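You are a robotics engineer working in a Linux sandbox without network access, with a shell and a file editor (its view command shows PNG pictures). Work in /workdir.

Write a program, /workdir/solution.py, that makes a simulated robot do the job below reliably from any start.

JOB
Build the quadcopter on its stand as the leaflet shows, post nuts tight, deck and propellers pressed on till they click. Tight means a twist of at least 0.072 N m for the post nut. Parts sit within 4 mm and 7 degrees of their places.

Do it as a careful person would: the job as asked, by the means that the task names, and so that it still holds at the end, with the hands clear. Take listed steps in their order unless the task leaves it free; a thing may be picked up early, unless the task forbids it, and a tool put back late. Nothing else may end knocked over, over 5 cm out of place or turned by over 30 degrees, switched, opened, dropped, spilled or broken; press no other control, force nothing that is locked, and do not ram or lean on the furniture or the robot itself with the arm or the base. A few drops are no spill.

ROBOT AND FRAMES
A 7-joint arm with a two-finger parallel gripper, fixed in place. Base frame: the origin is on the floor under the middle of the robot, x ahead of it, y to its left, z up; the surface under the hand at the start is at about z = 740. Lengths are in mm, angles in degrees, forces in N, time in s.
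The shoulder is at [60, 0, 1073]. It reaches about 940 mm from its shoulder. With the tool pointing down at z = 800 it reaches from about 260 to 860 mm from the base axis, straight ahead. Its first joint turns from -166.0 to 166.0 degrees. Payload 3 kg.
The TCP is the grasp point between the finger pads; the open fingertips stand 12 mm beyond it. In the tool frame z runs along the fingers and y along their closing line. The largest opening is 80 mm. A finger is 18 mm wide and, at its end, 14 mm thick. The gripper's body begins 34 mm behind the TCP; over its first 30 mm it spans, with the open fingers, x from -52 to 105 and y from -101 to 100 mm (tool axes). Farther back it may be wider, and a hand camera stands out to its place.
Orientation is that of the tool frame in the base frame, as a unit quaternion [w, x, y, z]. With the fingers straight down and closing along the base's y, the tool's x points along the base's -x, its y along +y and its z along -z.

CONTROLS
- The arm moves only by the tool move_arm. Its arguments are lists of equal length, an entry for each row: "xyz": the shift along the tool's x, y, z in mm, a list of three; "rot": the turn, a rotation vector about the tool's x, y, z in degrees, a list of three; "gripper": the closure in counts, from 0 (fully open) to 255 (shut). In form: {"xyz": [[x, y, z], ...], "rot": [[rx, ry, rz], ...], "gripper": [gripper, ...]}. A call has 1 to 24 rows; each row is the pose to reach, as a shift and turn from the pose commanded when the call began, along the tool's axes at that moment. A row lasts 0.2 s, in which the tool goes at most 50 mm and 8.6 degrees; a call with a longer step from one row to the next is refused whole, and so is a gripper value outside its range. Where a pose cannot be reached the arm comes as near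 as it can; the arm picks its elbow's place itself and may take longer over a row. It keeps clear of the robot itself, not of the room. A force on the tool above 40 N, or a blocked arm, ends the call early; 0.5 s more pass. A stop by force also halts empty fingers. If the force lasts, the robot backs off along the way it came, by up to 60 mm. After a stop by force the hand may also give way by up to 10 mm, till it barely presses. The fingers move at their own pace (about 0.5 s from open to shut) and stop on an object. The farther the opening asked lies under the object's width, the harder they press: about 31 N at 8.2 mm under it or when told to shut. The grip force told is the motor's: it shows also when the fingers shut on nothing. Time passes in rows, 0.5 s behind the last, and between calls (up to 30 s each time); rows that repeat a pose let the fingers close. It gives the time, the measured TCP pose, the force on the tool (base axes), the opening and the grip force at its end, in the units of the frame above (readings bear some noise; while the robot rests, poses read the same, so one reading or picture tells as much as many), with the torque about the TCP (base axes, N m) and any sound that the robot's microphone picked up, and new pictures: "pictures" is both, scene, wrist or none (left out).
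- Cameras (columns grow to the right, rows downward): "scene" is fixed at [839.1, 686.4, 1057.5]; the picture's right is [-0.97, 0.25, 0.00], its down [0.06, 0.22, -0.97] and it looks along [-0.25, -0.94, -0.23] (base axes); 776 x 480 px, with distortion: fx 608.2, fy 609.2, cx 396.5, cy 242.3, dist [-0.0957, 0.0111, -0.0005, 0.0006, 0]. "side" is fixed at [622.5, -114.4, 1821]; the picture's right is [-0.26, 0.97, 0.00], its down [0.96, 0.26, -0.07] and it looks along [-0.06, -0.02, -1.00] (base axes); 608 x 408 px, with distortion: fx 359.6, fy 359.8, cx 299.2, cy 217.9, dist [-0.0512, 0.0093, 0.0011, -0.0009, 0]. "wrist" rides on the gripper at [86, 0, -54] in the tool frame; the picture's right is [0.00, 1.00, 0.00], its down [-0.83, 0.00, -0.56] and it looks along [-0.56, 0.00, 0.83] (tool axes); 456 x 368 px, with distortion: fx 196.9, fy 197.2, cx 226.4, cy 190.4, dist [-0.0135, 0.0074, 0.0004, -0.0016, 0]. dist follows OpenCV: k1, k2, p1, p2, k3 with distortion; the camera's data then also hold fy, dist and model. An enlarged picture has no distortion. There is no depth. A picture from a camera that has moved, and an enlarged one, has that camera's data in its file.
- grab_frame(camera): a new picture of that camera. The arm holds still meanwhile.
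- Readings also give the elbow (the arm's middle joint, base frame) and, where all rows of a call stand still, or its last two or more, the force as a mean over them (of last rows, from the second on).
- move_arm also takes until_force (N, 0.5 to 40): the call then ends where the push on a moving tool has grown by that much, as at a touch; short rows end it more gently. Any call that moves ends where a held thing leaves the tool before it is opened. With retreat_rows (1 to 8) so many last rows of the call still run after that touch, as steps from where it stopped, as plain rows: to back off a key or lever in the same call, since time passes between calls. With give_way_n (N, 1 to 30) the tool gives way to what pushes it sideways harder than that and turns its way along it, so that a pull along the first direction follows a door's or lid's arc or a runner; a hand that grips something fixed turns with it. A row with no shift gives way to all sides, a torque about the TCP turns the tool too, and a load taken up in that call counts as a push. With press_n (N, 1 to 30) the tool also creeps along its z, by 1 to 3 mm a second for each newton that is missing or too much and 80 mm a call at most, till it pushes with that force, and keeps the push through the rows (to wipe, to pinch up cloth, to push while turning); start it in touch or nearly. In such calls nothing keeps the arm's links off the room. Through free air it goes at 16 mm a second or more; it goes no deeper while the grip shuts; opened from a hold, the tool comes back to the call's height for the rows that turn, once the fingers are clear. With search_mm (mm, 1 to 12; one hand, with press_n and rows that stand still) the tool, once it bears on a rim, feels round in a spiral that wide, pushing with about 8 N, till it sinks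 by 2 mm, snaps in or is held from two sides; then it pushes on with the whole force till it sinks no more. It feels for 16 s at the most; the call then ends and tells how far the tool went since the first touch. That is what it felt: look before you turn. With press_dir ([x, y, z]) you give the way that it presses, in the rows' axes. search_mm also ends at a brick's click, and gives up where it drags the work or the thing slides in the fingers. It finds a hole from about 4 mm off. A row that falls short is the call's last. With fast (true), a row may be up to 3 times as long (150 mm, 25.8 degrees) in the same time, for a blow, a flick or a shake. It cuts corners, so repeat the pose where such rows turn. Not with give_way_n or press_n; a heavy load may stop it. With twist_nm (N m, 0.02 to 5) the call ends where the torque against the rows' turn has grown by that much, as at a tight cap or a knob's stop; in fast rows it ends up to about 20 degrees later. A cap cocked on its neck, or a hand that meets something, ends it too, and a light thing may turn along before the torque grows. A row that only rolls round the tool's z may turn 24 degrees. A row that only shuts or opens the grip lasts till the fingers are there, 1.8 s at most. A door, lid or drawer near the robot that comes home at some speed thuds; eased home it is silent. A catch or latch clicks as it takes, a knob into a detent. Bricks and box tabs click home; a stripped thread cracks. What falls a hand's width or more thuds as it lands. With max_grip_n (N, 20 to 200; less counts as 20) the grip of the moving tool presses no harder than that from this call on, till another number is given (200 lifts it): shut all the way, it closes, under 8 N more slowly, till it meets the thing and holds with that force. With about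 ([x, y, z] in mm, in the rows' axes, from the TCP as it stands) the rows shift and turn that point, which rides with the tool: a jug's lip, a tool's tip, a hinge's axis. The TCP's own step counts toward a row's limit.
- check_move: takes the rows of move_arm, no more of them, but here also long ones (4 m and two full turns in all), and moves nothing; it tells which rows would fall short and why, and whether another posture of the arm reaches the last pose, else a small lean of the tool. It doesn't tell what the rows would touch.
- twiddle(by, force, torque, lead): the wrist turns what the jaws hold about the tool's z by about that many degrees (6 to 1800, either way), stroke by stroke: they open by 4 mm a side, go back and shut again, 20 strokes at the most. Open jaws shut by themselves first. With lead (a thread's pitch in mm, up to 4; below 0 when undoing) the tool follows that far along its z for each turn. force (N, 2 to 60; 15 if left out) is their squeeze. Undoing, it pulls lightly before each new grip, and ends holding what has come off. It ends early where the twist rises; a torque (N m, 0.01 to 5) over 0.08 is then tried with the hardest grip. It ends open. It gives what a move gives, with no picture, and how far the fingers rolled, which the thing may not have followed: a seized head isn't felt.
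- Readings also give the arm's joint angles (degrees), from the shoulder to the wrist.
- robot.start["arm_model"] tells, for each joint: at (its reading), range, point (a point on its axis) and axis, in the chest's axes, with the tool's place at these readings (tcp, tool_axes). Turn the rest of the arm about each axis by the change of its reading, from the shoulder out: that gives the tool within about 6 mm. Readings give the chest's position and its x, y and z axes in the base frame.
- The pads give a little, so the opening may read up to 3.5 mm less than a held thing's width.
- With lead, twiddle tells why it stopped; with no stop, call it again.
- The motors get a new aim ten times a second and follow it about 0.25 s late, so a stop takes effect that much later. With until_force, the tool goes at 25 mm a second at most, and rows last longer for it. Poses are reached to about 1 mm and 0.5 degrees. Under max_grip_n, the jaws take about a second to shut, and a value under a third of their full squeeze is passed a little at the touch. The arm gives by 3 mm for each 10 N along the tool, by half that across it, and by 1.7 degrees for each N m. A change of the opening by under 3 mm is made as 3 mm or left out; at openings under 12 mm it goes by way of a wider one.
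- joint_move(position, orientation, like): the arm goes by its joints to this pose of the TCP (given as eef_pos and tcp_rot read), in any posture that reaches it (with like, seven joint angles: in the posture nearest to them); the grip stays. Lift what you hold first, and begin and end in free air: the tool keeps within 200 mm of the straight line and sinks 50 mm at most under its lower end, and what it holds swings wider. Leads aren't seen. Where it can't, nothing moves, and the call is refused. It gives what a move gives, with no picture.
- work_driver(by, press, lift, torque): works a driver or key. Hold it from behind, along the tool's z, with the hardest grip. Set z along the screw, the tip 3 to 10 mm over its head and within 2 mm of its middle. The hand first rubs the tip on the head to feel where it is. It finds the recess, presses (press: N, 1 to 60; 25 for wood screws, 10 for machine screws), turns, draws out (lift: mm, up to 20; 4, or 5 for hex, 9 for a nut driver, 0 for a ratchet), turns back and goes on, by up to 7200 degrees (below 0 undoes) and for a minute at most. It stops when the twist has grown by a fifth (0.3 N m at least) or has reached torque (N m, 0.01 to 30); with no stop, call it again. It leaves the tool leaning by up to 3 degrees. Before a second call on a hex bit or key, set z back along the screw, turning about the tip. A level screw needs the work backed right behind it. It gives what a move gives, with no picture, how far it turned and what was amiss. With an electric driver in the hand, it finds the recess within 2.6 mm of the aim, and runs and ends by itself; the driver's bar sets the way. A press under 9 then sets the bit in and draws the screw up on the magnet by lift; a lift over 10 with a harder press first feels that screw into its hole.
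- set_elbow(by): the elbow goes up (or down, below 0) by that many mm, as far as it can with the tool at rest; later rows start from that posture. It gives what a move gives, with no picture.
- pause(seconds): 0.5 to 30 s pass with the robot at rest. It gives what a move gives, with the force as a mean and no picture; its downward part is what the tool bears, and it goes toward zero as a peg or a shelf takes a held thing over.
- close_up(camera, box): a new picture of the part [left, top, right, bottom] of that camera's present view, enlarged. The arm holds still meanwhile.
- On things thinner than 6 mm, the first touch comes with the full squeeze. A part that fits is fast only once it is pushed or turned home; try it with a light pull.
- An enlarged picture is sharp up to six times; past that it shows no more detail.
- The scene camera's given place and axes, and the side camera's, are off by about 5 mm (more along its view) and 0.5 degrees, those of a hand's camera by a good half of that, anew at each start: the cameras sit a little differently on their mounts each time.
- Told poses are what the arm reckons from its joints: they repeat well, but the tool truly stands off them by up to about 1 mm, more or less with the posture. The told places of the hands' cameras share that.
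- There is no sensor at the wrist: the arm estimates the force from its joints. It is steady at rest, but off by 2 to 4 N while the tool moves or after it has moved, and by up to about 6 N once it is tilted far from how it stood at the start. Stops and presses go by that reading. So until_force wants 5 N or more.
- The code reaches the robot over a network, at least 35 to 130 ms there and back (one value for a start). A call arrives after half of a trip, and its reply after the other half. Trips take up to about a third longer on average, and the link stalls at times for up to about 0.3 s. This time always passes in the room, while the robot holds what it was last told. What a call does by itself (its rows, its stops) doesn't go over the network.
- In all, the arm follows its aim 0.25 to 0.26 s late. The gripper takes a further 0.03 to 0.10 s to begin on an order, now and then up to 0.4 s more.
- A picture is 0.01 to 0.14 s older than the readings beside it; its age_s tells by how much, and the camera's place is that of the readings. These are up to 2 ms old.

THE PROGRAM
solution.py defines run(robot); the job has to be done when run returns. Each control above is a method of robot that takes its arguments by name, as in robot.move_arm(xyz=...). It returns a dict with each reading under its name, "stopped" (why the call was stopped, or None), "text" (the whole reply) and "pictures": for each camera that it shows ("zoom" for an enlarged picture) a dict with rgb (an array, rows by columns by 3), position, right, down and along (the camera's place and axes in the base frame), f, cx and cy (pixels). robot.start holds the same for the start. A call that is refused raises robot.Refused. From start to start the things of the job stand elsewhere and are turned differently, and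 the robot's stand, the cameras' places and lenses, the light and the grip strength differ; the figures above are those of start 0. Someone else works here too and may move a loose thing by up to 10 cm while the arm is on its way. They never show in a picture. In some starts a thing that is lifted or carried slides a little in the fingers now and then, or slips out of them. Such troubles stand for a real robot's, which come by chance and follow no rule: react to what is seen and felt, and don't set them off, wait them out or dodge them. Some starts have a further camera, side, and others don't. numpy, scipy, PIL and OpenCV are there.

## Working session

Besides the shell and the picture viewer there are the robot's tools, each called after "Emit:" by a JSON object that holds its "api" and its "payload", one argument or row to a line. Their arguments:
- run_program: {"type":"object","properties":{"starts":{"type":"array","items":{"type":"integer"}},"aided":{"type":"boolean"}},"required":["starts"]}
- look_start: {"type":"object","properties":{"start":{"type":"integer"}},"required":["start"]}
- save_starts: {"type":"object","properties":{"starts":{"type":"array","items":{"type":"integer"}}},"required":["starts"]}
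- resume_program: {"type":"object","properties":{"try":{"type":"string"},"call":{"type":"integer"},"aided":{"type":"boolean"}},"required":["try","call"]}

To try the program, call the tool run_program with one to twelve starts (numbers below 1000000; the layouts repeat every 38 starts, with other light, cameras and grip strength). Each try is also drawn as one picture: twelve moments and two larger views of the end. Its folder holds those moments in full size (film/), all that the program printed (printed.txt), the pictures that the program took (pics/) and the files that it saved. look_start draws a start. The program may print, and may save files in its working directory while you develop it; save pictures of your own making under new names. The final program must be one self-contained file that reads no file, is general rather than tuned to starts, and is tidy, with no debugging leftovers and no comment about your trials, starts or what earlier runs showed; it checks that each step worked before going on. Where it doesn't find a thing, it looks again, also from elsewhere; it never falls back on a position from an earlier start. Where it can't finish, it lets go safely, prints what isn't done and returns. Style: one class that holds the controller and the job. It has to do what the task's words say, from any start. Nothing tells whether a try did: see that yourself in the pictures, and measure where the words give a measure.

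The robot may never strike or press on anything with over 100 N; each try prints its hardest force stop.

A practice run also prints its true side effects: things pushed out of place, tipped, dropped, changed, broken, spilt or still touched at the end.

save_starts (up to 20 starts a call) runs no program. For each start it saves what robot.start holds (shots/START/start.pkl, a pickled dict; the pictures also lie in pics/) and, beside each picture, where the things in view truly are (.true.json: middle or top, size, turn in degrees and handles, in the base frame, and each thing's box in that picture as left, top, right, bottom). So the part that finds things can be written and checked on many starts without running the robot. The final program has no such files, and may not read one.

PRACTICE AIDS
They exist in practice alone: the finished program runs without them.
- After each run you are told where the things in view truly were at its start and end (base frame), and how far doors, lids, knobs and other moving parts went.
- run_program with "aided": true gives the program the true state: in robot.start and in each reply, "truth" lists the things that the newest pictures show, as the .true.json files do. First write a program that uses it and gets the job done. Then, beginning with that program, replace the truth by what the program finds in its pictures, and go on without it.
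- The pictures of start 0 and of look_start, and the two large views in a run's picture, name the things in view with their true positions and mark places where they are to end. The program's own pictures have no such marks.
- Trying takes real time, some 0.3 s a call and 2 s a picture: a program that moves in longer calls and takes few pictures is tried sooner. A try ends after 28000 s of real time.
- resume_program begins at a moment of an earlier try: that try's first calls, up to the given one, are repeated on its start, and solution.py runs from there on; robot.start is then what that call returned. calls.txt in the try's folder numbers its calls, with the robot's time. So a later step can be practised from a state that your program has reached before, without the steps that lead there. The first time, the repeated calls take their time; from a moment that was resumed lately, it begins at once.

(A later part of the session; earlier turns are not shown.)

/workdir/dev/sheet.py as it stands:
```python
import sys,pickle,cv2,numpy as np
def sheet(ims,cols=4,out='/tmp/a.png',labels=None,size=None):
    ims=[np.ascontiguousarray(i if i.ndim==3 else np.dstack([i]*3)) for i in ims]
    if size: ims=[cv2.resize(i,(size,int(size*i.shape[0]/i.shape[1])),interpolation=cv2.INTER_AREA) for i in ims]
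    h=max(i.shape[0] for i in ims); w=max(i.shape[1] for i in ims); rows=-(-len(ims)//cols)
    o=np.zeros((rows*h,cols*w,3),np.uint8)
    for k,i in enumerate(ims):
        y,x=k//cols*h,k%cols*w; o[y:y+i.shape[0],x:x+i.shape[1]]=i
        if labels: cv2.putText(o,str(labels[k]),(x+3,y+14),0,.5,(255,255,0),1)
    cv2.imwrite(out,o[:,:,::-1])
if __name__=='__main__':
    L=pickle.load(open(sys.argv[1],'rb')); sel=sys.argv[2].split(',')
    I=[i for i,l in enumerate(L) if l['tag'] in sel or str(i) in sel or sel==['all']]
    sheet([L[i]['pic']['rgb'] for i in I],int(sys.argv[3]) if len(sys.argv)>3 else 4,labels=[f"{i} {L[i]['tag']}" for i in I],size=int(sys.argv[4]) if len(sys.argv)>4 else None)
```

```bash
cd /workdir; cat dev/p4.py
```

```text
    # ------------------------------------------------------------ measuring parts

    def corners(self, thing):
        return apply(thing["pose"], self.models[thing["kind"]]["corners"])

    def middle(self, thing):
        return apply(thing["pose"], self.models[thing["kind"]]["middle"])

    def neighbours(self, thing):
        """The known things that may hide some of a thing."""
        things = [other for other in self.loose + self.built if other is not thing]
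        return [other for other in things if norm(self.middle(other) - self.middle(thing)) < 130]

    def forget(self, thing):
        self.loose = [other for other in self.loose if other is not thing]

    def sight(self, thing):
        """Look down on a loose part; if it has been moved, find it by its colours. Returns a picture of it."""
        expected = self.middle(thing)
        others = [other for other in self.loose if other is not thing]
        for aims, away in ((AIMS, 0), (AIMS[2:], 90)):
            self.look_down(expected, 220, aims, away)
            view = self.shoot(self.corners(thing), 14)
            place, shown = self.fit(self.models[thing["kind"]], thing["pose"], [view], (4, 4, 1, 1, 1, 4), (4, 3, 2, 1.4, 1, 0.7))
            if shown > 0.75:
                thing["pose"] = place
                return view
            view = self.shoot(expected, 150)
            found = [{"kind": kind, "pose": place, "score": score} for kind in guises(thing["kind"])
                     for score, place in self.spot(kind, view, lambda p: norm(p - expected, axis=1) < 170, 3,
                                                   others + self.built + [self.leaflet]) if score > 0.35]
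            found = [item for item in found if all(norm(self.middle(item) - self.middle(other)) > 14 for other in others)]
            if found:
                thing.update(max(found, key=lambda item: item["score"] - norm(self.middle(item) - expected) / 900))
                if norm(self.middle(thing) - expected) > 40:
                    self.look_down(self.middle(thing), 220, aims)
                return self.shoot(self.corners(thing), 14)
        self.forget(thing)
        raise Setback(f"the {thing['kind']} is not where it was")

    def locate(self, thing):
        """Measure a loose part's pose from two sides. It may lie flat, on a block, or lean on something."""
        views = [self.sight(thing)]
        centre = self.middle(thing)
        self.look_down(centre, 190, AIMS[2:], away=70)
        views.append(self.shoot(self.corners(thing), 14))
        places = [(kind, place) for kind in guises(thing["kind"])
                  for _, place in self.spot(kind, views[0], lambda p: norm(p - centre, axis=1) < 70, 1)]
        guesses = [(thing["kind"], thing["pose"])] + [(kind, place @ start) for start in STARTS for kind, place in places]
        blockers, best = [other for other in self.built if norm(self.middle(other) - centre) < 130], (0.0, None, None)
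        for kind, guess in guesses:
            T, shown = self.fit(self.models[kind], guess, views, (4, 4, 6, 6, 6, 5), (4, 3, 2, 1.4, 1, 0.7, 0.5), blockers)
            best = max(best, (shown, kind, T), key=lambda item: item[0])
            if shown > 0.88:
                break
        shown, kind, T = best
        if shown < 0.55:
            self.forget(thing)
            raise Setback(f"the {thing['kind']} does not look as it should")
        if kind == "lying nut":
            T = T @ pose(z=7) @ pose(roll=-np.degrees(np.arctan2(T[2, 1], T[2, 2]))) @ pose(z=-7)
        if slant_of(T[:3, 2]) < 4:
            level, fine = self.fit(self.models[kind], pose(*T[:3, 3], yaw_of(T)), views, (1, 1, 1, 0, 0, 1), (1.5, 1, 0.7, 0.5), blockers)
            T = level if fine > shown - 0.06 else T
        thing.update(kind=kind, pose=T)

    def check_held(self):
        """Measure where the part sits in the fingers, as it may have slid or turned."""
        held, model = self.held, self.models[self.held["kind"]]
        view = {**self.shoot(apply(self.tool @ held["pose"], model["corners"]), 8), "held": []}
        mix = (held["pose"][:3, :3] ** 2).T
        slack = lambda *sizes: np.sqrt(np.r_[mix @ np.square(sizes[:3]), mix @ np.square(sizes[3:])])
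        T, shown = self.fit(model, view["tool"] @ held["pose"], [view], slack(1, 1, 0.3, 0.5, 0.7, 1.5), (1.5, 1, 0.7, 0.5, 0.35))
        if shown < 0.75:
            slid = max((self.fit(model, view["tool"] @ pose(x, 0, z + 6, 0, turn) @ pose(z=-6) @ held["pose"], [view],
                                 slack(3, 1, 3, 0.5, 8, 1.5), (3, 2, 1.4, 1, 0.7, 0.5, 0.35))
                        for x, z, turn in itertools.product((0, -3, 3), (0, 3.5), (0, -6, 6, -14, 14, -26, 26))), key=lambda item: item[1])
            T, shown = slid if slid[1] > shown + 0.12 else (T, shown)
        if shown < 0.4:
            raise Setback(f"the {held['kind']} does not sit in the fingers as it should")
        held["pose"] = inv(view["tool"]) @ T

    # ------------------------------------------------------------ taking and setting down

    def ease(self, tool, opening, cloud):
        """The room that the hand has on its way down to a pose; -1 if it cannot get there."""
        if apply(tool, [(x, y * (opening / 2 + 14), 12) for x in (-9, 9) for y in (-1, 1)])[:, 2].min() < self.table - 0.8:
            return -1.0
        if self.room(tool, opening, cloud[:400]) < 0:
            return -1.0
        room = min(self.room(tool, opening, cloud), self.room(tool, opening, cloud, fingers=False) - 3)
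        if room > 0:
            room = min(room, *(self.room(raised(tool, height), opening, cloud) for height in (15, HOVER)))
        joints = self.posture(tool) if room > 0 else None
        return -1.0 if joints is None or self.posture(raised(tool, HOVER), joints) is None else room

    def nearby(self, point, but=None):
        """The obstacles around a point, the nearest first."""
        cloud = self.obstacles(but)
        away = norm(cloud[:, :2] - point[:2], axis=1)
        return cloud[np.argsort(away)[:np.sum(away < 300)]]

    def choose_grip(self, thing, ways, fits=lambda grip, width: True):
        """The first of some grips that has good room around a part, else the one with most: (grip, width, opening)."""
        cloud, own, best = self.nearby(self.middle(thing), thing), self.cloud(thing), (0.7, None)
        over = cKDTree(own[:, :2]).query(cloud[:, :2], distance_upper_bound=2.0)[1]
        if np.any(cloud[over < len(own), 2] > own[:, 2].max() + 4):
            return None
        for grip, width in ways:
            tool = thing["pose"] @ grip
            for opening in (min(80, width + 10), width + 5):
                room = min(self.ease(tool, opening, cloud), 2.5) + (opening - width - 5) / 5
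                if room > best[0] and room > 0.7 + (opening - width - 5) / 5 and self.room(tool, opening, own, fingers=False) > 2 and fits(grip, width):
                    best = room, (grip, width, opening)
            if best[0] > 3.4:
                break
        return best[1]

    def descend(self, goal, force=8.0, stride=3.0):
        """Go down to a pose until a touch. Returns how far above it the tool has stayed."""
        for _ in range(2):
            stopped = self.glide(goal, stride, until_force=force)["stopped"]
            left = self.tool[2, 3] - goal[2, 3]
            if stopped or left < 0.4:
                break
        return left

    def grasp(self, thing, grip, width, opening):
        """Take a part and lift it."""
        model = self.models[thing["kind"]]
        self.travel(raised(thing["pose"] @ grip, HOVER))
        self.jaws(opening)
        T, shown = self.fit(model, thing["pose"], [self.shoot(self.corners(thing), 8)], (2, 2, 0.15, 0, 0, 2),
                            (2.5, 1.7, 1.1, 0.7, 0.5), self.neighbours(thing))
        if shown < 0.5:
            raise Setback(f"the {thing['kind']} has moved")
        thing["pose"] = T
        self.settle(raised(T @ grip, max(8.0, self.corners(thing)[:, 2].max() + 14 - (T @ grip)[2, 3])))
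        if self.descend(T @ grip) > 1.5:
            raise Setback(f"the fingers met something beside the {thing['kind']}")
        self.jaws(0)
        if not -4 < self.width - width < 2.5:
            self.jaws(opening)
            raise Setback(f"the fingers did not get the {thing['kind']}")
        inside = inv(self.tool) @ T
        self.held = {"kind": thing["kind"], "width": self.width, "pose": nudge(step_of(inside @ grip) * (1, 0, 1, 0, 1, 0)) @ inv(grip)}
        self.forget(thing)
        if T[2, 3] > self.table + 3:
            under = self.cloud(thing)
            under[:, 2] = self.table + 10
            self.scenery = np.vstack([self.scenery, under[norm(under[:, :2] - self.middle(thing)[:2], axis=1) < 28]])
        self.check_held()
        self.glide(raised(self.tool, HOVER), 15.0)

    def let_go(self, gap=3.5):
        """Open the fingers and lift them off the part. Returns it as a thing."""
        thing = {"kind": self.held["kind"], "pose": self.tool @ self.held["pose"]}
        self.held = None
        self.jaws(min(80.0, self.width + 1 + 2 * gap))
        self.glide(raised(self.tool, HOVER), 15.0)
        return thing

    def free_spots(self):
        """Places on the mat within easy reach, the roomiest first."""
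        cloud = self.obstacles()
        spots = apply(self.stand, GRID[::4, ::4][grown(self.regions["mat"], -6)[::4, ::4]])
        room = cKDTree(cloud[:, :2]).query(spots[:, :2])[0]
        reach = norm(spots[:, :2] - self.shoulder[:2], axis=1)
        score = np.minimum(room, 90) - np.maximum(np.abs(reach - 530) - 170, 0) / 2 - 0.04 * norm(spots - self.tool[:3, 3], axis=1)
        chosen = []
        for spot in spots[np.argsort(-score)]:
            if len(chosen) < 150 and all(norm(spot - other) > 20 for other in chosen):
                chosen.append(spot)
        return chosen

    def lowered(self, place, lean=None):
        """The tool's pose that sets the held part down on a place. With lean, the part comes down a little aslant."""
        inside = self.held["pose"]
        tool = place @ inv(inside)
        if lean is not None:
            tool = pose(yaw=yaw_of(tool), pitch=lean) @ DOWN
            tool[:3, 3] = place[:3, 3] - apply(tool, inside[:3, 3])
        low = min(apply(tool @ inside, self.models[self.held["kind"]]["corners"])[:, 2].min(),
                  apply(tool, [(-9, 0, 12), (9, 0, 12)])[:, 2].min() - 0.5)
        return raised(tool, self.table - low)

    def parking(self, wanted, lean=None):
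        """A free place for the held part; if there is one, a place where it can then be taken as wanted."""
        kind, spots, found = self.held["kind"], self.free_spots(), []
        tree = cKDTree(self.obstacles()[:, :2])
        for gap, spot, turn in itertools.product((16, 6), spots, sorted(range(-180, 180, 20), key=abs)):
            place = pose(*spot, yaw_of(self.tool @ self.held["pose"]) + turn) @ pose(*-self.models[kind]["middle"][:2])
            thing = {"kind": kind, "pose": place}
            cloud = self.cloud(thing)
            if (tree.query(cloud[:, :2], distance_upper_bound=gap)[0].min() > gap and self.within(self.regions["mat"], cloud).all()
                    and self.ease(self.lowered(place, lean), self.held["width"] + 9, self.nearby(spot)) > 3):
                if wanted(thing):
                    return thing
                found.append(thing)
                if len(found) > 200:
                    break
        if not found:
            raise Setback(f"there is no free place for the {kind}")
        return found[0]

    def set_down(self, wanted=lambda thing: True, lean=None):
        """Put the held part on a free place of the mat. Returns it."""
        thing = self.parking(wanted, lean)
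        self.travel(raised(self.lowered(thing["pose"], lean), HOVER))
        self.check_held()
        self.glide(raised(self.lowered(thing["pose"], lean), 6), 20.0)
        self.descend(raised(self.lowered(thing["pose"], lean), -0.3), 6.0, 1.5)
        self.let_go()
        self.loose.append(thing)
        return thing

    def any_grip(self, thing):
        """A grip that serves to shift a part."""
        T, ways = thing["pose"], SHIFTS[family(thing["kind"])]
        level = inv(T) @ pose(*T[:3, 3], yaw_of(T))
        return self.choose_grip(thing, ways + [(level @ grip, width) for grip, width in ways if slant_of(T[:3, 2]) > 1])

    def drag(self, thing):
        """Slide a part under the shut fingertips, out of a place that is too tight to grip it."""
        centre, own = self.middle(thing), self.cloud(thing)
        cloud = self.nearby(centre, thing)
        beside = cKDTree(cloud[cloud[:, 2] > self.table + 2])
        low = own[own[:, 2] < self.table + 9]
        gap = lambda way: beside.query((low if len(low) else own) + way)[0].min()
        ways = [apply(pose(yaw=heading), (length, 0, 0)) for length in (22, 40, 60, 90)[:1 if thing["kind"] == "lying nut" else 4]
                for heading in range(0, 360, 15)]
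        ways = [way for way in ways if min(gap(way * k) for k in np.linspace(0.15, 1, 12)) > min(gap(0), 4) - 0.5
                and self.within(grown(self.regions["table"], -8), centre + way)]
        ways.sort(key=lambda way: norm(way) / 3 - min(gap(way), 30))
        ways = list(itertools.islice((way for way in ways if self.any_grip({**thing, "pose": pose(*way) @ thing["pose"]})), 6)) or ways
        for way, lean, turn in itertools.product(ways, (0, 15, 30), (90, 270, 0, 180, 45, 135, 225, 315)):
            tool = pose(*centre, np.degrees(np.arctan2(way[1], way[0])) + turn, lean) @ DOWN @ pose(z=-12)
            while self.room(tool, 0, own) < 1.5:
                tool = raised(tool, 0.5)
            if all(self.ease(pose(*way * k, 0) @ raised(tool, -2), 0, cloud) > 0.5 for k in (0, 0.5, 1)):
                self.travel(raised(tool, HOVER))
                self.jaws(0)
                self.settle(tool)
                step = np.r_[way @ tool[:3, :3], 0, 0, 0]
                self.rows([step * k for k in np.r_[np.zeros(5), np.linspace(0.1, 1, 14), 1, 1]], press_n=7,
                          press_dir=(-tool[2, :3]).tolist())
                self.glide(raised(self.tool, 8), 2.0)
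                self.glide(raised(self.tool, HOVER), 15.0)
                self.jaws(80)
                thing["pose"] = pose(*way) @ thing["pose"]
                return
        raise Setback(f"the fingers have no room at the {thing['kind']}")

    def shift(self, thing, wanted):
        """Bring a measured part nearer to a place where it can be taken as wanted. Returns it."""
        way = self.any_grip(thing)
        if way is None:
            self.drag(thing)
            return thing
        self.grasp(thing, *way)
        return self.set_down(wanted)

    def make_way(self, coming):
        """Move the loose parts that the fingers could not get at once another part is in its seat."""
        def free(thing):
            self.built.append(coming)
            way = self.any_grip(thing)
            self.built.pop()
            return way is not None

        for thing in list(self.loose):
            if norm(self.middle(thing) - self.middle(coming)) < 220 and not free(thing) and self.any_grip(thing):
                self.locate(thing)
                if not free(thing):
                    self.shift(thing, free)

    def fetch(self, kind, seats):
        """Get a part of a kind into the fingers so that it can go to one of some seats. Returns that seat."""
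        reached = {}

        def fits(grip, width):
            if id(grip) not in reached:
                reached[id(grip)] = self.seat_for(kind, grip, width, seats)
            return reached[id(grip)] is not None

        def plan(thing):
            if thing["kind"] == "lying nut":
                return self.choose_grip(thing, GRIPS["lying nut"])
            return self.choose_grip(thing, GRIPS[family(kind)], fits)

        if not any(thing["kind"] in guises(kind) for thing in self.loose):
            self.survey(guises(kind))
        things = [thing for thing in self.loose if thing["kind"] in guises(kind)]
        if not things:
            raise Setback(f"no {kind} is to be seen")
        thing = min(things, key=lambda thing: (thing["kind"] != kind, 0 if plan(thing) else 1 if self.any_grip(thing) else 2))
        for _ in range(8):
            self.locate(thing)
            way = plan(thing)
            if way is None:
                thing = self.shift(thing, plan)
                continue
            self.grasp(thing, *way)
            if thing["kind"] == kind:
                return reached[id(way[0])]
            self.held.update(kind="nut", pose=self.held["pose"] @ NUT_ON_SIDE)
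            thing = self.set_down(plan, lean=-28)
        raise Setback(f"the {kind} could not be taken")

    # ------------------------------------------------------------ fitting parts

    def clearance(self, tool, width, most):
        """How far above a pose the fingers have room to open, up to some height; None if they have none."""
        cloud = self.nearby(tool[:3, 3])
        for height in np.arange(0, most + 0.1, 0.5):
            if self.ease(raised(tool, height), width + 5, cloud) > 0.3:
                return height
        return None

    def seat_for(self, kind, grip, width, seats):
        """The seat, as (base, offset), that the hand reaches best with a grip; None if it reaches none."""
        choices = []
        for base, offset in seats:
            tool = base["pose"] @ offset @ grip
            if self.clearance(tool, width, DROP.get(family(kind), 0)) is not None:
                choices.append((abs(self.posture(tool)[6] - self.arm["range"][6].mean()), base, offset))
        return min(choices, key=lambda item: item[0])[1:] if choices else None

    def remeasure(self, base, views):
        """Fit a part of the build to pictures anew."""
        kind = base["kind"]
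        if kind == "plate" and sum(thing["kind"] == "nut" for thing in self.built) == 4:
            kind = "stack"
        blockers = [thing for thing in self.built if thing is not base and (kind, thing["kind"]) != ("stack", "nut")]
        base["pose"], shown = self.fit(self.models[kind], base["pose"], views, (1, 1, 0.4, 0.1, 0.1, 1),
                                       (2, 1.4, 1, 0.7, 0.5, 0.35), blockers)
        if shown < 0.4:
            raise Setback(f"the {base['kind']} does not look as it should")

    def line_up(self, base, offset, entry):
        """Bring the held part just over the height at which it enters its seat. Returns the tool's pose when seated."""
        goal = lambda: base["pose"] @ offset @ inv(self.held["pose"])
        scene = np.vstack([apply(base["pose"] @ offset, self.models[self.held["kind"]]["corners"]), self.corners(base)])
        self.travel(raised(goal(), entry + 45))
        for look in range(6):
            if look < 2:
                self.check_held()
            self.remeasure(base, [self.shoot(scene, 4)])
            miss = step_of(inv(self.tool) @ raised(goal(), entry + 3))
            if norm(miss[:2]) < 0.35 and abs(miss[2]) < 1.5 and norm(miss[3:]) < 0.5:
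                break
            self.glide(raised(goal(), entry + 3), 12.0)
        return goal()

    def insert(self, base, offset):
        """Lower the held part into its seat."""
        kind = self.held["kind"]
        entry = ENTRY[family(kind)]
        for attempt in range(3):
            goal = self.line_up(base, offset, entry)
            drop = self.clearance(goal, self.held["width"], 5) or 0.0
            left = self.descend(raised(goal, drop or -1.0), 7.0, 1.5) - (0 if drop else 1.0)
            if left < SHORT.get(family(kind), 2.5):
                return left
            self.glide(raised(self.tool, entry + 10), 15.0)
        raise Setback(f"the {kind} does not go into its seat")

    def inspect(self, thing, seat):
        """Measure a part that has been let go at its seat. Returns how far off it is, in the seat's axes."""
        views = [self.shoot(apply(seat, self.models[thing["kind"]]["corners"]), 8)]
        self.look_down(seat[:3, 3], 170, AIMS[1:], away=70)
        views.append(self.shoot(apply(seat, self.models[thing["kind"]]["corners"]), 8))
        fits = [self.fit(self.models[thing["kind"]], seat @ start, views, (2, 2, 2, 2, 2, 2), (2.5, 1.7, 1.1, 0.7, 0.5), self.built)
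                for start in (np.eye(4), pose(z=4))]
        thing["pose"], shown = max(fits, key=lambda item: item[1])
        return step_of(inv(seat) @ thing["pose"]), shown
```

```bash
cd /workdir; cat dev/p5.py; cat dev/devrun.py; cat dev/off.py; cat dev/ed.py dev/ov.py dev/lg.sh dev/plan.py dev/par.sh dev/why.py; nproc; df -h /workdir | tail -1
```

```text
    # ------------------------------------------------------------ the job

    def survey(self, kinds):
        near, wide = self.overview()
        self.take_stock(near, wide, kinds)
        self.carve(near + wide)

    def get_ready(self):
        first = self.find_stand()
        near, wide = self.overview()
        self.calibrate(first + near)
        self.chart(near + wide)
        self.take_stock(near, wide, [kind for kind in SHAPES if kind != "nut"])
        self.carve(near + wide)

    def screw(self, base, offset):
        for _ in range(4):
            reply = self.note(self.robot.twiddle(by=1800, lead=0.7, torque=0.1))
            self.opening = self.width
            if "rose" in reply["text"] or "tight" in reply["text"]:
                break

    def press(self, base, offset):
        self.rows([np.zeros(6)] * 10, press_n=25, press_dir=(-self.tool[2, :3]).tolist())
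        self.glide(raised(self.tool, 7))

    def recover(self):
        """After a setback, lift the hand and put down what it still holds."""
        self.glide(raised(self.tool, max(0.0, self.table + 100 - self.tool[2, 3])), 15.0)
        if self.held and self.width < self.held["width"] - 4:
            place = self.tool @ self.held["pose"]
            self.loose.append({"kind": self.held["kind"], "pose": pose(*place[:2, 3], self.table, yaw_of(place))})
            self.held = None
        if self.held:
            self.set_down()
        self.jaws(80)

    def install(self, kind, seats, fasten=None):
        """Fit one part in one of some seats, and try again after setbacks. Returns the part."""
        for attempt in range(6):
            try:
                if attempt:
                    self.recover()
                self.make_way({"kind": kind, "pose": seats[0][0]["pose"] @ seats[0][1]})
                base, offset = self.fetch(kind, seats)
                self.insert(base, offset)
                if fasten:
                    fasten(base, offset)
                thing = self.let_go(2)
                self.inspect(thing, base["pose"] @ offset)
                self.built.append(thing)
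                return thing
            except Setback as why:
                self.report(why)
        raise Setback(f"the {kind} could not be fitted")

    def report(self, why):
        print("Trying again:", why)

    def build(self):
        stand = {"kind": "stand", "pose": self.stand}
        plate = self.install("plate", [(stand, pose(z=19.3))])
        arms = {yaw: self.install(kind, [(plate, pose(yaw=yaw) @ pose(58.15, 0, 3))])
                for kind, yaw in (("red arm", 45), ("red arm", 315), ("black arm", 135), ("black arm", 225))}
        self.install("power board", [(plate, pose(z=7.2, yaw=yaw)) for yaw in QUARTERS])
        for post in QUARTERS:
            self.install("nut", [(plate, pose(yaw=post) @ pose(20, 20, 10.2, yaw)) for yaw in range(0, 360, 45)], self.screw)
        self.install("camera", [(plate, pose(48, 0, 3))])
        self.install("autopilot", [(plate, pose(z=26.2))])
        deck = self.install("deck", [(plate, pose(z=33, yaw=yaw)) for yaw in ENDS], self.press)
        self.install("battery", [(deck, pose(z=3.5, yaw=yaw)) for yaw in ENDS])
        for corner, colour in ((45, "white"), (225, "white"), (135, "orange"), (315, "orange")):
            self.install(colour + " propeller", [(arms[corner], pose(54.9, 0, 21.8, yaw)) for yaw in ENDS], self.press)
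import sys,time,pickle,traceback
sys.path.insert(0,'/workdir/dev')
from quad import *
import quad
np.set_printoptions(precision=2,suppress=True,linewidth=200)
KEYS="mean force,joints allow a turn about the tool's z of,stopped,text,clock,eef_pos,tcp_rot,wrist_force,torque,gripper_width,grasp_force,joint angles,elbow,chest position,chest axes,pictures,truth,arm_model".split(",")
class Dev(QuadcopterBuilder):
    """logs fits and calls"""
    def __init__(s,robot):
        s.logf=open('log.txt','a'); s.n=0; s.pics=0; s.clock=0; s.last=None; s.t0=time.process_time()
        super().__init__(robot); s.n=0; s.truth=None
        class R:
            Refused=robot.Refused
            def __getattr__(_,name):
                def call(**k):
                    r=getattr(robot,name)(**k)
                    if name=='close_up': s.shot=r
                    if r.get('truth') is not None: s.truth=r['truth']
                    return r
                return call
        s.robot=R()
    def log(s,*a):
        print(f'[{s.n} t{s.clock:.0f}]',*a,file=s.logf,flush=True)
    def note(s,r):
        s.n+=1; s.clock=r.get('clock',0); s.reply=r
        if r.get('stopped'): s.log('   stopped:',r['stopped'],'F',np.array(r['wrist_force']))
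        for key in r:
            if key not in KEYS: s.log('   key:',key,r[key])
        return super().note(r)
    def shoot(s,*a,**k):
        b=s.tool; s.n+=1; s.view=super().shoot(*a,**k); d=step_of(inv(b)@s.tool)
        if np.abs(d).max()>0.25: s.log('    drift',d)
        return s.view
    def rel(s,T): 
        T=inv(s.stand)@T; return f'{T[:3,3]} yaw {yaw_of(T):.1f} tilt {slant_of(T[:3,2]):.1f}'
    def fit(s,model,T,views,*a,**k):
        r=super().fit(model,T,views,*a,**k); s.last=(model,r,views,a[2] if len(a)>2 else k.get('blockers',()))
        s.fits=getattr(s,'fits',[])+[s.last]; return r
    def snap(s,tag,T=None):
        c=[f for f in getattr(s,'fits',[]) if T is None or np.allclose(f[1][0],T,atol=1e-6)] or [s.last]
        model,(T,sh),views,bl=c[-1]; s.fits=[]; ims=[]
        for v in views[-2:]:
            im=np.clip(v['smooth'],0,255).astype(np.uint8)
            idx=s.visible(model,T,v,bl)
            for p in project(v,apply(inv(v['told']@s.mount)@T,model['points'][idx])): cv2.circle(im,(int(round(p[0])),int(round(p[1]))),0,(0,255,0),-1)
            ims.append(im)
        s.pics+=1; cv2.imwrite(f'o{s.pics:03d}_{tag.replace(" ","_")}.jpg',np.hstack(ims)[:,:,::-1],[1,92]); return f'shown {sh:.2f} o{s.pics:03d}'
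    def locate(s,t):
        s.fits=[]; before=s.middle(t)
        try: super().locate(t)
        finally:
            n=len(s.fits); s.log('locate',t['kind'],s.rel(t['pose']),f'moved {norm(s.middle(t)-before):.1f} fits {n}',s.snap('loc_'+t['kind'],t['pose']) if s.last else '')
    def true_off(s,t):
        m=s.middle(t); c=[x for x in s.truth or [] if x['name'].split()[-1]==t['kind'].split()[-1].replace('autopilot','board')]
        if not c: return ''
        x=min(c,key=lambda x:norm(x['centre']-m))
        return f"TRUE {np.round((x['centre']-m)@s.tool[:3,:3],1)} tilt {x['tilt']}" if norm(x['centre']-m)<40 else ''
    def check_held(s,*a,**k):
        s.fits=[]; b=s.held['pose']
        try: super().check_held(*a,**k)
        finally:
            n=len(s.fits)
            if n: s.keep('held',s.view,kind=s.held['kind'],before=b,after=s.held['pose'])
            s.log('  held',s.held['kind'],'w',s.width,'d',step_of(s.held['pose']@inv(b))[3:],'dp',s.held['pose'][:3,3]-b[:3,3],'fits',n,s.snap('held',s.tool@s.held['pose']) if n else '',s.true_off({**s.held,'pose':s.tool@s.held['pose']}))
    def remeasure(s,base,views):
        b=base['pose']
        try: super().remeasure(base,views)
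        finally: s.log('  base',base['kind'],step_of(inv(b)@base['pose']),s.snap('base'))
    def grasp(s,t,g,w,o):
        s.log('grasp',t['kind'],'grip',g[:3,3],f'yaw {yaw_of(g):.0f} lean {slant_of(g[:3,2]):.0f} w {w} o {o}')
        super().grasp(t,g,w,o)
    def descend(s,goal,*a,**k):
        r=super().descend(goal,*a,**k); s.log('  descend left',round(r,2),'err',step_of(inv(goal)@s.tool),'F',s.force); return r
    def set_down(s,*a,**k):
        t=super().set_down(*a,**k); s.log('set down',t['kind'],s.rel(t['pose'])); return t
    def inspect(s,t,seat):
        r=super().inspect(t,seat); s.log('inspect',t['kind'],r[0],s.snap('insp',t['pose']),s.true_off(t)); return r
    def state(s): return {k:getattr(s,k) for k in ('stand','table','scenery','regions','leaflet','loose','built','held','mount','gains','opening','eye')}
    def save(s,tag):
        s.log('SAVE',tag,f'cpu {time.process_time()-s.t0:.0f}'); pickle.dump(s.state(),open(f'state_{tag}.pkl','wb'))
def _keep(s,tag,v,**k):
    import pickle
    d=dict(tag=tag,n=s.n,rgb=s.shot['pictures']['zoom']['rgb'],told=v['told'],f=v['f'],centre=v['centre'],tool=v['tool'],width=v['width'],mount=s.mount,gains=s.gains,truth=s.truth,**k)
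    with open('held.pkl','ab') as f: pickle.dump(d,f)
Dev.keep=_keep
_fp=Dev.fit_pads
def fit_pads(s,v,g):
    s.fits=[]; r=_fp(s,v,g); s.log('pads',r,round(max(f[1][1] for f in s.fits),2),'mount',step_of(s.mount),'table',round(s.stand[2,3],2)); return r
Dev.fit_pads=fit_pads
def left(s,base,off): return step_of(inv(base['pose']@off)@s.tool@s.held['pose']) if s.held else ''
def wrapm(name,before=None,after=None):
    f=getattr(Dev,name)
    def g(s,*a,**k):
        if before: before(s,*a,**k)
        r=f(s,*a,**k)
        if after: after(s,r,*a,**k)
        return r
    setattr(Dev,name,g)
Dev.report=lambda s,why: s.log('SETBACK',why)
wrapm('install',lambda s,kind,*a: s.log('== INSTALL',kind),lambda s,*a: s.save(str(len(s.built))))
wrapm('drag',lambda s,t: s.log('DRAG',t['kind'],s.rel(t['pose'])),lambda s,r,t: s.log('  dragged to',s.rel(t['pose'])))
wrapm('screw',lambda s,b,o: (s.log('  screw from',left(s,b,o)),s.save(f'screw{len(s.built)}')),lambda s,r,b,o: s.log('  screwed',left(s,b,o)))
wrapm('press',lambda s,b,o: (s.log('  press from',left(s,b,o)),s.save(f'press{len(s.built)}')),lambda s,r,b,o: s.log('  pressed',left(s,b,o),s.force))
_note=Dev.note
def note(s,r):
    t=r.get('text','')
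    if 'rolled' in t or 'sound' in t.lower() or 'click' in t or 'thud' in t or 'press' in t: s.log('   TEXT',' | '.join(l for l in t.split('\n') if not any(l.startswith(k) for k in KEYS+['joints allow']))[:500],'z',r['eef_pos'][2],'F',r['wrist_force'])
    return _note(s,r)
Dev.note=note
def whole(robot,state=None):
    b=Dev(robot)
    try:
        b.get_ready(); b.save('ready'); b.log(len(b.loose),'things')
        b.build(); b.log('DONE'); print('done',b.n)
    except Exception as e:
        b.log(traceback.format_exc()); print(repr(e),len(b.built))
import sys,pickle,json,numpy as np,cv2
sys.path.insert(0,'/workdir/dev')
from quad import *
from sheet import sheet
class Fake:
    def __init__(s,n=0):
        s.start=pickle.load(open(f'/workdir/shots/{n}/start.pkl','rb'))
def fat(v):
    v=dict(v); v['smooth']=v['smooth'].astype(np.float32); v['tone']=np.log(v['smooth']+25); v['masks']={}; return v
_b=None
def load(path,n=0):
    global _b
    if _b is None: _b=QuadcopterBuilder(Fake(n))
    d=pickle.load(open(path,'rb'))
    b=_b; b.stand=d['stand']; b.mount=d['mount']; b.gains=d['gains']; b.table=b.stand[2,3]
    return b,[fat(v) for v in d['views']],d
def img(v,g=1): return np.clip(v['smooth']*g,0,255).astype(np.uint8)
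def draw(b,im,v,model,T,col=(255,0,255),s=1):
    idx=b.visible(model,T,v)
    px=project(v,apply(inv(v['told']@b.mount)@T,model['points'][idx]))
    for p in px: cv2.circle(im,(int(round((p[0]+.5)*s-.5)),int(round((p[1]+.5)*s-.5))),0,col,-1)
    return im
def mosaic(b,vs,s=0.6,X=(300,-480),Y=(-620,620),z=0):
    xs=np.arange(X[0],X[1],-1/s)[::-1]; ys=np.arange(Y[0],Y[1],1/s)
    gx,gy=np.meshgrid(xs,ys,indexing='ij')
    P=apply(b.stand,np.c_[gx.ravel(),gy.ravel(),np.full(gx.size,z)])
    out=np.zeros((gx.size,3),np.uint8); best=np.full(gx.size,1e9)
    for v in vs:
        cam=v['told']@b.mount
        px=project(v,apply(inv(cam),P)).astype(np.float32)
        ok=(px>1).all(1)&(px[:,0]<454)&(px[:,1]<371)
        d=norm(P[:,:2]-cam[:2,3],axis=1); m=ok&(d<best)
        im=cv2.remap(img(v,b.gains),px.reshape(*gx.shape,2),None,cv2.INTER_LINEAR).reshape(-1,3)
        out[m]=im[m]; best[m]=d[m]
    return out.reshape(*gx.shape,3)
import glob
K={'frame plate':'plate','red motor arm':'red arm','black motor arm':'black arm','power board':'power board','autopilot board':'autopilot','flight camera':'camera','small battery':'battery','post nut':'nut','battery deck':'deck','orange propeller':'orange propeller','white propeller':'white propeller'}
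def truth(n):
    T={}
    for f in glob.glob(f'/workdir/shots/{n}/pics/*.true.json'):
        for t in json.load(open(f))['things']: T[tuple(t['centre'])]=t
    return [dict(t,kind=K[t['name']]) for t in T.values()]
def mid(b,kind,T):
    c=b.models[kind]['corners']; return apply(T,(c.min(0)+c.max(0))/2)
def world(b,vs,s=0.52):
    im=mosaic(b,vs,s).copy()
    def put(P,col):
        q=apply(inv(b.stand),P)
        for p,c in zip(q,col): cv2.circle(im,(int((p[1]+620)*s),int((p[0]+480)*s)),0,tuple(int(x) for x in c),-1)
    S=b.scenery[np.argsort(b.scenery[:,2])]
    put(S,cv2.applyColorMap(np.clip((S[:,2]-740)*3.5,0,255).astype(np.uint8),cv2.COLORMAP_TURBO)[:,0,::-1])
    for t in b.loose:
        P=b.cloud(t)[::4]; put(P,[(0,255,0)]*len(P))
        p=apply(inv(b.stand),t['pose'][:3,3]); cv2.putText(im,t['kind'][:3],(int((p[1]+620)*s)+6,int((p[0]+480)*s)-6),0,.35,(255,255,255),1)
    return im
def builder():
    global _b
    if _b is None: _b=QuadcopterBuilder(Fake(0))
    return _b
def helds(run):
    L=[]
    with open(f'/workdir/runs/{run}/held.pkl','rb') as f:
        while True:
            try: d=pickle.load(f)
            except EOFError: return L
            d['smooth']=cv2.GaussianBlur(d['rgb'].astype(np.float32),(0,0),0.7); d['tone']=np.log(d['smooth']+25); d['masks']={}; d['held']=[]; L.append(d)
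def restore(run,tag):
    b=builder(); b.__dict__.update(pickle.load(open(f'/workdir/runs/{run}/state_{tag}.pkl','rb')))
    n=int(run.split('start')[1])
    try:
        s=pickle.load(open(f'/workdir/shots/{n}/start.pkl','rb')); arm=s['arm_model']
        b.arm={k:np.array(arm[k],float) for k in ('at','range','point','axis')}; b.arm['axis']/=norm(b.arm['axis'],axis=1)[:,None]; b.arm['point']+=s['chest position']
        b.arm['tool']=b.frame(np.add(arm['tcp'],s['chest position']),arm['tool_axes']); b.shoulder=b.arm['point'][0]; b.note(s)
    except FileNotFoundError: pass
    return b
def plan_view(b,s=0.7,extra=()):
    im=np.full((int(800*s),int(1240*s),3),40,np.uint8)
    def px(P): q=apply(inv(b.stand),P); return np.c_[(q[:,1]+620)*s,(q[:,0]+480)*s].astype(int)
    for key,col in (('table',(110,90,50)),('mat',(70,90,110))):
        for p in px(apply(b.stand,GRID[b.regions[key]])): cv2.circle(im,tuple(p),2,col,-1)
    S=b.scenery[np.argsort(b.scenery[:,2])]
    for p,c in zip(px(S),cv2.applyColorMap(np.clip((S[:,2]-740)*3.5,0,255).astype(np.uint8),cv2.COLORMAP_TURBO)[:,0,::-1]): cv2.circle(im,tuple(p),1,c.tolist(),-1)
    for t in b.loose+b.built+[{'kind':'stand','pose':b.stand}]:
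        for p in px(b.cloud(t)): cv2.circle(im,tuple(p),0,(0,255,0),-1)
        p=px(t['pose'][None,:3,3])[0]; cv2.putText(im,t['kind'][:3],(p[0]+6,p[1]-6),0,.4,(255,255,255),1)
    for p in px(np.array(extra).reshape(-1,3)): cv2.circle(im,tuple(p),3,(255,0,255),-1)
    c=px(b.shoulder[None])[0]
    for r in (295,790): cv2.circle(im,tuple(c),int(r*s),(200,200,200),1)
    return im
def views_of(run): return [fat(v) for v in pickle.load(open(f'/workdir/runs/{run}/views.pkl','rb'))]
def sub(f,a,b):
    f='/workdir/dev/'+f; s=open(f).read(); assert s.count(a)==1,(f,a,s.count(a)); open(f,'w').write(s.replace(a,b))
def method(f,name,new):
    import re
    f='/workdir/dev/'+f; s=open(f).read(); a=s.index(f'    def {name}(')
    m=re.search(r'\n\n(    def |    @|    # ---|\Z)',s[a:]); b=a+m.start()+1 if m else len(s)
    open(f,'w').write(s[:a]+new.strip('\n')+'\n'+s[b:] if new else s[:a]+s[b+1:])
import sys,glob,cv2,numpy as np
from sheet import sheet
# ov.py RUN:1,2 RUN2:5 [cols size]
ims=[];L=[]; a=sys.argv[1:]
for spec in [x for x in a if ':' in x]:
    d,ks=spec.split(':')
    for k in ks.split(','):
        for f in sorted(glob.glob(f'/workdir/runs/{d}/o{int(k):03d}_*.jpg')):
            im=cv2.imread(f)[:,:,::-1]
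            for j in range(im.shape[1]//456): ims.append(im[:,j*456:(j+1)*456]); L.append(d[-3:]+' '+f.split('/')[-1][:-4])
r=[int(x) for x in a if ':' not in x]
sheet(ims,r[0] if r else 4,labels=L,size=r[1] if len(r)>1 else None)
#!/bin/bash
# lg.sh RUN : filtered log
grep -v "key: joints\|key: mean\|key: stop\|drift\|SAVE\|^  File\|^    [a-z~^]\|^ *~*\^*~*$" /workdir/runs/$1/log.txt | cut -c1-${2:-185}
"""offline dry run of the planner"""
from off import *
import time
class Sim(QuadcopterBuilder):
    def locate(s,t): pass
    def survey(s,k): pass
    def check_held(s): pass
    def travel(s,g):
        s.real_travel(g)
    def real_travel(s,g): QuadcopterBuilder.travel(s,g)
    def swing(s,j): s.joints=j; s.tool=s.forward(j)[0]
    def glide(s,g,*a,**k):
        s.tool=g; j=s.posture(g,s.joints); s.joints=s.joints if j is None else j; return {'stopped':None}
    def descend(s,g,*a,**k): s.glide(g); return 0
    def jaws(s,o): s.opening=o; s.width=o
    def grasp(s,t,g,w,o):
        s.travel(raised(t['pose']@g,HOVER))
        s.out.append(f"{t['kind'][:3]}{'' if slant_of(g[:3,2])<1 else '/%.0f'%slant_of(g[:3,2])}{'' if o-w>6 else 'n'}")
        s.held={'kind':t['kind'],'width':w,'pose':inv(g)}; s.width=w; s.loose=[o for o in s.loose if o is not t]; s.glide(raised(t['pose']@g,HOVER))
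        if t['pose'][2,3]>s.table+3:
            u=s.cloud(t); u[:,2]=s.table+10; s.scenery=np.vstack([s.scenery,u[norm(u[:,:2]-s.middle(t)[:2],axis=1)<28]])
    def insert(s,base,off):
        s.travel(raised(base['pose']@off@inv(s.held['pose']),55)); s.glide(base['pose']@off@inv(s.held['pose']))
    def screw(s,*a): pass
    def press(s,*a): pass
    def rows(s,*a,**k): pass
    def settle(s,g): s.glide(g)
    def drag(s,t):
        p=s.middle(t); super().drag(t); s.out.append(f"DRAG{t['kind'][:3]}{norm(s.middle(t)-p):.0f}")
    def inspect(s,*a): s.out.append('|')
    def report(s,why): raise why
    def set_down(s,*a,**k):
        t=super().set_down(*a,**k); s.out.append('v'); return t
def dry(b):
    b.__class__=Sim; b.out=[]; b.built=[]; b.held=None; b.glide(b.viewpoint(b.stand[:3,3],300,0,20,0))
    try: b.build()
    except Setback as e: b.out.append('FAIL '+str(e))
    return ' '.join(b.out).replace(' |','|')
if __name__=='__main__':
    for n in sys.argv[1:]:
        t=time.time(); b=restore(f'014_start{n}','ready'); print(n,dry(b),f'{time.time()-t:.0f}s',flush=True)
#!/bin/bash
# par.sh script args... : splits args over two processes
s=$1; shift; a=(); b=(); i=0; for x in "$@"; do if ((i++%2)); then b+=($x); else a+=($x); fi; done
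timeout 500 /workdir/dev/py $s "${a[@]}" >/tmp/p1.txt 2>&1 & timeout 500 /workdir/dev/py $s "${b[@]}" >/tmp/p2.txt 2>&1; wait; cat /tmp/p1.txt /tmp/p2.txt
from plan import *
def why(b,thing,ways,top=4):
    cloud=b.nearby(b.middle(thing),thing); own=b.cloud(thing); R=[]
    for g,w in ways:
        T=thing['pose']@g; o=w+5
        low=apply(T,[(x,y*(o/2+14),12) for x in(-9,9) for y in(-1,1)])[:,2].min()-b.table
        R.append((round(min(b.room(raised(T,h),o,cloud) for h in (0,15,45)),1),round(b.room(T,o,cloud,fingers=False),1),round(low,1),b.posture(T) is not None,round(b.room(T,o,own,fingers=False),1),w,round(yaw_of(g)),round(slant_of(g[:3,2]))))
    R.sort(key=lambda r:-(r[0]+5*r[3]+5*(r[2]>-0.8)))
    q=inv(b.stand)@thing['pose']
    print('  ',thing['kind'],q[:3,3].round(),'yaw',round(yaw_of(q)),'tilt',round(slant_of(q[:3,2])),'r',round(norm(thing['pose'][:2,3]-b.shoulder[:2])))
    for r in R[:top]: print('      room,body,low,reach,own,w,yaw,lean',*r)
if __name__=='__main__':
  ims=[]
  for n in sys.argv[1:]:
    b=restore(f'014_start{n}','ready'); o=dry(b); print(n,o[-50:]); k=o.split()[-1]
    for t in b.loose:
        if t['kind'].endswith(k) and (k=='nut' or o.split()[-2] in t['kind']): why(b,t,SHIFTS[family(t['kind'])],3)
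    ims.append(plan_view(b,0.62)[110:450,100:700])
  while len(ims)%2: ims.append(ims[0]*0)
  cv2.imwrite('/tmp/a.png',np.vstack([np.hstack(ims[k:k+2]) for k in range(0,len(ims),2)])[:,:,::-1])
2
/dev/vda        252G  3.0G   79G   4% /
```

```bash
cd /workdir; ls runs | tail -8; dev/lg.sh 015_start4 200 | tail -60
```

```text
014_start6
014_start7
014_start8
014_start9
015_start11
015_start4
015_start5
015_start8
[978 t1772] grasp white propeller grip [-1.24  0.   15.92] yaw -0 lean 15 w 14 o 24
[988 t1783]   descend left -0.01 err [-0.09  0.86 -0.01  0.1   0.07  0.14] F [-0.2 -1.   2.3]
[991 t1786]   held white propeller w 13.1 d [ 0.07  0.13 -0.08] dp [ 0.21 -0.05 -0.06] fits 1 shown 0.92 o156 
[996 t1792]   held white propeller w 13.1 d [ 0.02  0.08 -0.07] dp [ 0.06 -0.   -0.09] fits 1 shown 0.88 o157 
[997 t1792]   base red arm [ 0. -0.  0. -0. -0. -0.] shown 0.00 o158
[997 t1792] SETBACK the red arm does not look as it should
[1003 t1799]   held white propeller w 13.1 d [0.13 0.1  0.01] dp [ 0.03 -0.01  0.01] fits 1 shown 0.90 o159 
[1005 t1802]    stopped: stopped in row 5: the force on the tool changed by as much as was asked; the commanded pose now lies on the row's line, as far along as the tool got F [-0.4  0.6  2.2]
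[1005 t1802]   descend left 0.15 err [-0.56  0.6  -0.3   0.08 -0.01  0.08] F [-0.4  0.6  2.2]
[1007 t1805] set down white propeller [ 160. -180.    0.] yaw -114.9 tilt 0.1
[1015 t1815] locate white propeller [154.48 270.76  -0.02] yaw 91.2 tilt 0.1 moved 0.5 fits 3 shown 0.94 o160
[1015 t1815] grasp white propeller grip [-0.  0. 14.] yaw -0 lean 0 w 14 o 24
[1023 t1826]   descend left -0.83 err [-0.25  0.16  0.83 -0.04 -0.11 -0.14] F [1.8 2.  2.8]
[1026 t1829]   held white propeller w 13.1 d [ 0.03 -0.08  0.06] dp [-0.05 -0.08 -0.04] fits 1 shown 0.84 o161 TRUE [-0.5  1.2 -1.2] tilt 0
[1030 t1836]   held white propeller w 13.1 d [-0.02 -0.07  0.06] dp [ 0.07 -0.05 -0.04] fits 1 shown 0.87 o162 TRUE [-1.6  0.1 -0.9] tilt 0
[1031 t1836]   base red arm [ 0. -0.  0. -0. -0. -0.] shown 0.00 o163
[1031 t1836] SETBACK the red arm does not look as it should
[1036 t1841]   held white propeller w 13.1 d [ 0.05 -0.1  -0.01] dp [-0.18  0.04 -0.02] fits 1 shown 0.88 o164 TRUE [-0.8 -0.4 -1.2] tilt 1
[1038 t1844]   descend left 0.08 err [ 0.09 -0.05 -0.08 -0.24  0.21  0.29] F [-0.1  0.4  1.1]
[1040 t1846] set down white propeller [160. 172.   0.] yaw -115.2 tilt 0.1
[1049 t1858] locate white propeller [ 160.76 -181.31   -0.42] yaw -115.0 tilt 0.1 moved 1.6 fits 3 shown 0.92 o165
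[1049 t1858] grasp white propeller grip [-0.  0. 14.] yaw -0 lean 0 w 14 o 24
[1059 t1869]   descend left -0.51 err [0.44 0.06 0.51 0.39 0.15 0.08] F [-1.4  0.9  2.2]
[1062 t1872]   held white propeller w 13.1 d [ 0.05 -0.19 -0.04] dp [ 0.06 -0.05 -0.08] fits 1 shown 0.84 o166 
[1068 t1882]   held white propeller w 13.1 d [-0.   -0.02  0.05] dp [ 0.08 -0.08 -0.04] fits 1 shown 0.87 o167 
[1069 t1882]   base red arm [ 0. -0.  0. -0. -0. -0.] shown 0.00 o168
[1069 t1882] SETBACK the red arm does not look as it should
[1075 t1889]   held white propeller w 13.1 d [ 0.08 -0.05 -0.09] dp [-0.09  0.08 -0.03] fits 1 shown 0.83 o169 
[1077 t1891]   descend left 0.4 err [-0.33  0.15 -0.4   0.2   0.03 -0.04] F [-0.4  1.5  2.7]
[1079 t1894] set down white propeller [ 160. -180.    0.] yaw -115.1 tilt 0.1
[1087 t1904] locate white propeller [160.74 171.64   0.47] yaw -115.5 tilt 0.1 moved 0.9 fits 3 shown 0.92 o170
[1087 t1904] grasp white propeller grip [-0.  0. 14.] yaw -0 lean 0 w 14 o 24
[1096 t1916]   descend left 0.01 err [ 0.52  0.41 -0.01  0.16  0.03  0.23] F [-0.1 -0.5  3. ]
[1099 t1918]   held white propeller w 12.9 d [-0.03  0.31 -0.21] dp [-0.   -0.03  0.08] fits 1 shown 0.82 o171 TRUE [-1.7 -0.9  0.4] tilt 0
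[1104 t1924]   held white propeller w 12.9 d [-0.07 -0.13  0.  ] dp [ 0.05 -0.03  0.04] fits 1 shown 0.87 o172 TRUE [-1.9 -0.2  0.1] tilt 0
[1105 t1924]   base red arm [ 0. -0.  0. -0. -0. -0.] shown 0.00 o173
[1105 t1924] SETBACK the red arm does not look as it should
[1110 t1930]   held white propeller w 12.9 d [-0.02 -0.01  0.  ] dp [-0.18  0.02  0.05] fits 1 shown 0.79 o174 TRUE [-1.9 -0.4  0.1] tilt 0
[1113 t1933]   descend left 0.66 err [-0.16  0.18 -0.66  0.02 -0.24  0.14] F [-1.8 -1.4  5.2]
[1115 t1936] set down white propeller [160. 172.   0.] yaw -114.8 tilt 0.1
[1124 t1948] locate white propeller [ 160.44 -180.77   -0.41] yaw -115.1 tilt 0.1 moved 1.0 fits 3 shown 0.92 o175
[1124 t1948] grasp white propeller grip [-0.  0. 14.] yaw -0 lean 0 w 14 o 24
[1133 t1958]   descend left -0.21 err [ 0.71 -0.24  0.21  0.16  0.03 -0.13] F [-1.9  1.2  2.9]
[1136 t1961]   held white propeller w 13.1 d [ 0.04 -0.11  0.12] dp [-0.25 -0.07 -0.08] fits 1 shown 0.82 o176 
[1142 t1970]   held white propeller w 13.1 d [ 0.   -0.07  0.03] dp [ 0.02 -0.05 -0.07] fits 1 shown 0.90 o177 
[1143 t1970]   base red arm [ 0. -0.  0. -0. -0. -0.] shown 0.00 o178
[1143 t1970] SETBACK the red arm does not look as it should
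[1149 t1978]   held white propeller w 13.1 d [ 0.06  0.04 -0.06] dp [-0.12  0.05 -0.03] fits 1 shown 0.89 o179 
[1152 t1983]    stopped: stopped in row 1: the force on the tool changed by as much as was asked; the commanded pose now lies on the row's line, as far along as the tool got F [0.1 0.7 1.5]
[1152 t1983]   descend left 0.13 err [ 0.22 -0.6  -0.13  0.   -0.1  -0.01] F [0.1 0.7 1.5]
[1154 t1985] set down white propeller [ 160. -180.    0.] yaw -115.0 tilt 0.1
[1162 t1995] locate white propeller [160.06 170.95  -0.07] yaw -114.9 tilt 0.1 moved 1.1 fits 3 shown 0.92 o180
[1162 t1995] grasp white propeller grip [-0.  0. 14.] yaw -0 lean 0 w 14 o 24
[1171 t2007]   descend left -1.07 err [-0.14 -0.15  1.07  0.19 -0.13  0.02] F [-1.9 -0.2  2.9]
[1174 t2010]   held white propeller w 13.1 d [ 0.02 -0.07  0.05] dp [ 0.2  -0.02 -0.02] fits 1 shown 0.84 o181 TRUE [-1.5 -0.6 -0.2] tilt 0
[1179 t2016]   held white propeller w 13.1 d [-0.04 -0.06  0.03] dp [ 0.12 -0.05 -0.01] fits 1 shown 0.87 o182 TRUE [-1.9  0.2 -0.2] tilt 1
[1180 t2016]   base red arm [ 0. -0.  0. -0. -0. -0.] shown 0.00 o183
[1180 t2016] SETBACK the red arm does not look as it should
[1180 t2016] Traceback (most recent call last):
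quad.Setback: the white propeller could not be fitted
```

```bash
cd /workdir; cat runs/015_start4/printed.txt | head -30; ls runs/015_start4 | grep -v "^o[0-9]" ; wc -l runs/015_start4/calls.txt; tail -5 runs/015_start4/calls.txt | cut -c1-300; grep -n "SAVE" runs/015_start4/log.txt
```

```text
Setback('the white propeller could not be fitted') 14
calls.txt
film
film.png
held.pkl
log.txt
pics
printed.txt
solution.py
state_1.pkl
state_10.pkl
state_11.pkl
state_12.pkl
state_13.pkl
state_14.pkl
state_2.pkl
state_3.pkl
state_4.pkl
state_5.pkl
state_6.pkl
state_7.pkl
state_8.pkl
state_9.pkl
state_press12.pkl
state_ready.pkl
state_screw6.pkl
state_screw7.pkl
state_screw8.pkl
state_screw9.pkl
1180 runs/015_start4/calls.txt
1176 2012.3 s move_arm
1177 2014.0 s joint_move
1178 2015.6 s pause
1179 2015.7 s close_up
1180 2015.8 s close_up
18:[50 t60] SAVE ready cpu 9
39:[89 t118] SAVE 1 cpu 10
58:[127 t164] SAVE 2 cpu 12
77:[163 t215] SAVE 3 cpu 13
107:[212 t277] SAVE 4 cpu 15
148:[303 t394] SAVE 5 cpu 19
168:[341 t445] SAVE 6 cpu 21
204:[408 t531] SAVE screw6 cpu 23
218:[418 t685] SAVE 7 cpu 23
267:[523 t809] SAVE screw7 cpu 26
281:[533 t960] SAVE 8 cpu 27
341:[656 t1112] SAVE screw8 cpu 30
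356:[666 t1264] SAVE 9 cpu 31
408:[766 t1381] SAVE screw9 cpu 32
422:[776 t1534] SAVE 10 cpu 32
449:[830 t1595] SAVE 11 cpu 33
471:[870 t1647] SAVE 12 cpu 35
499:[912 t1690] SAVE press12 cpu 37
505:[921 t1702] SAVE 13 cpu 37
533:[972 t1765] SAVE 14 cpu 38
```

```bash
cd /workdir; dev/py dev/ov.py 015_start4:156,157,158,161,162,163 3
```

```text
(no output)
```

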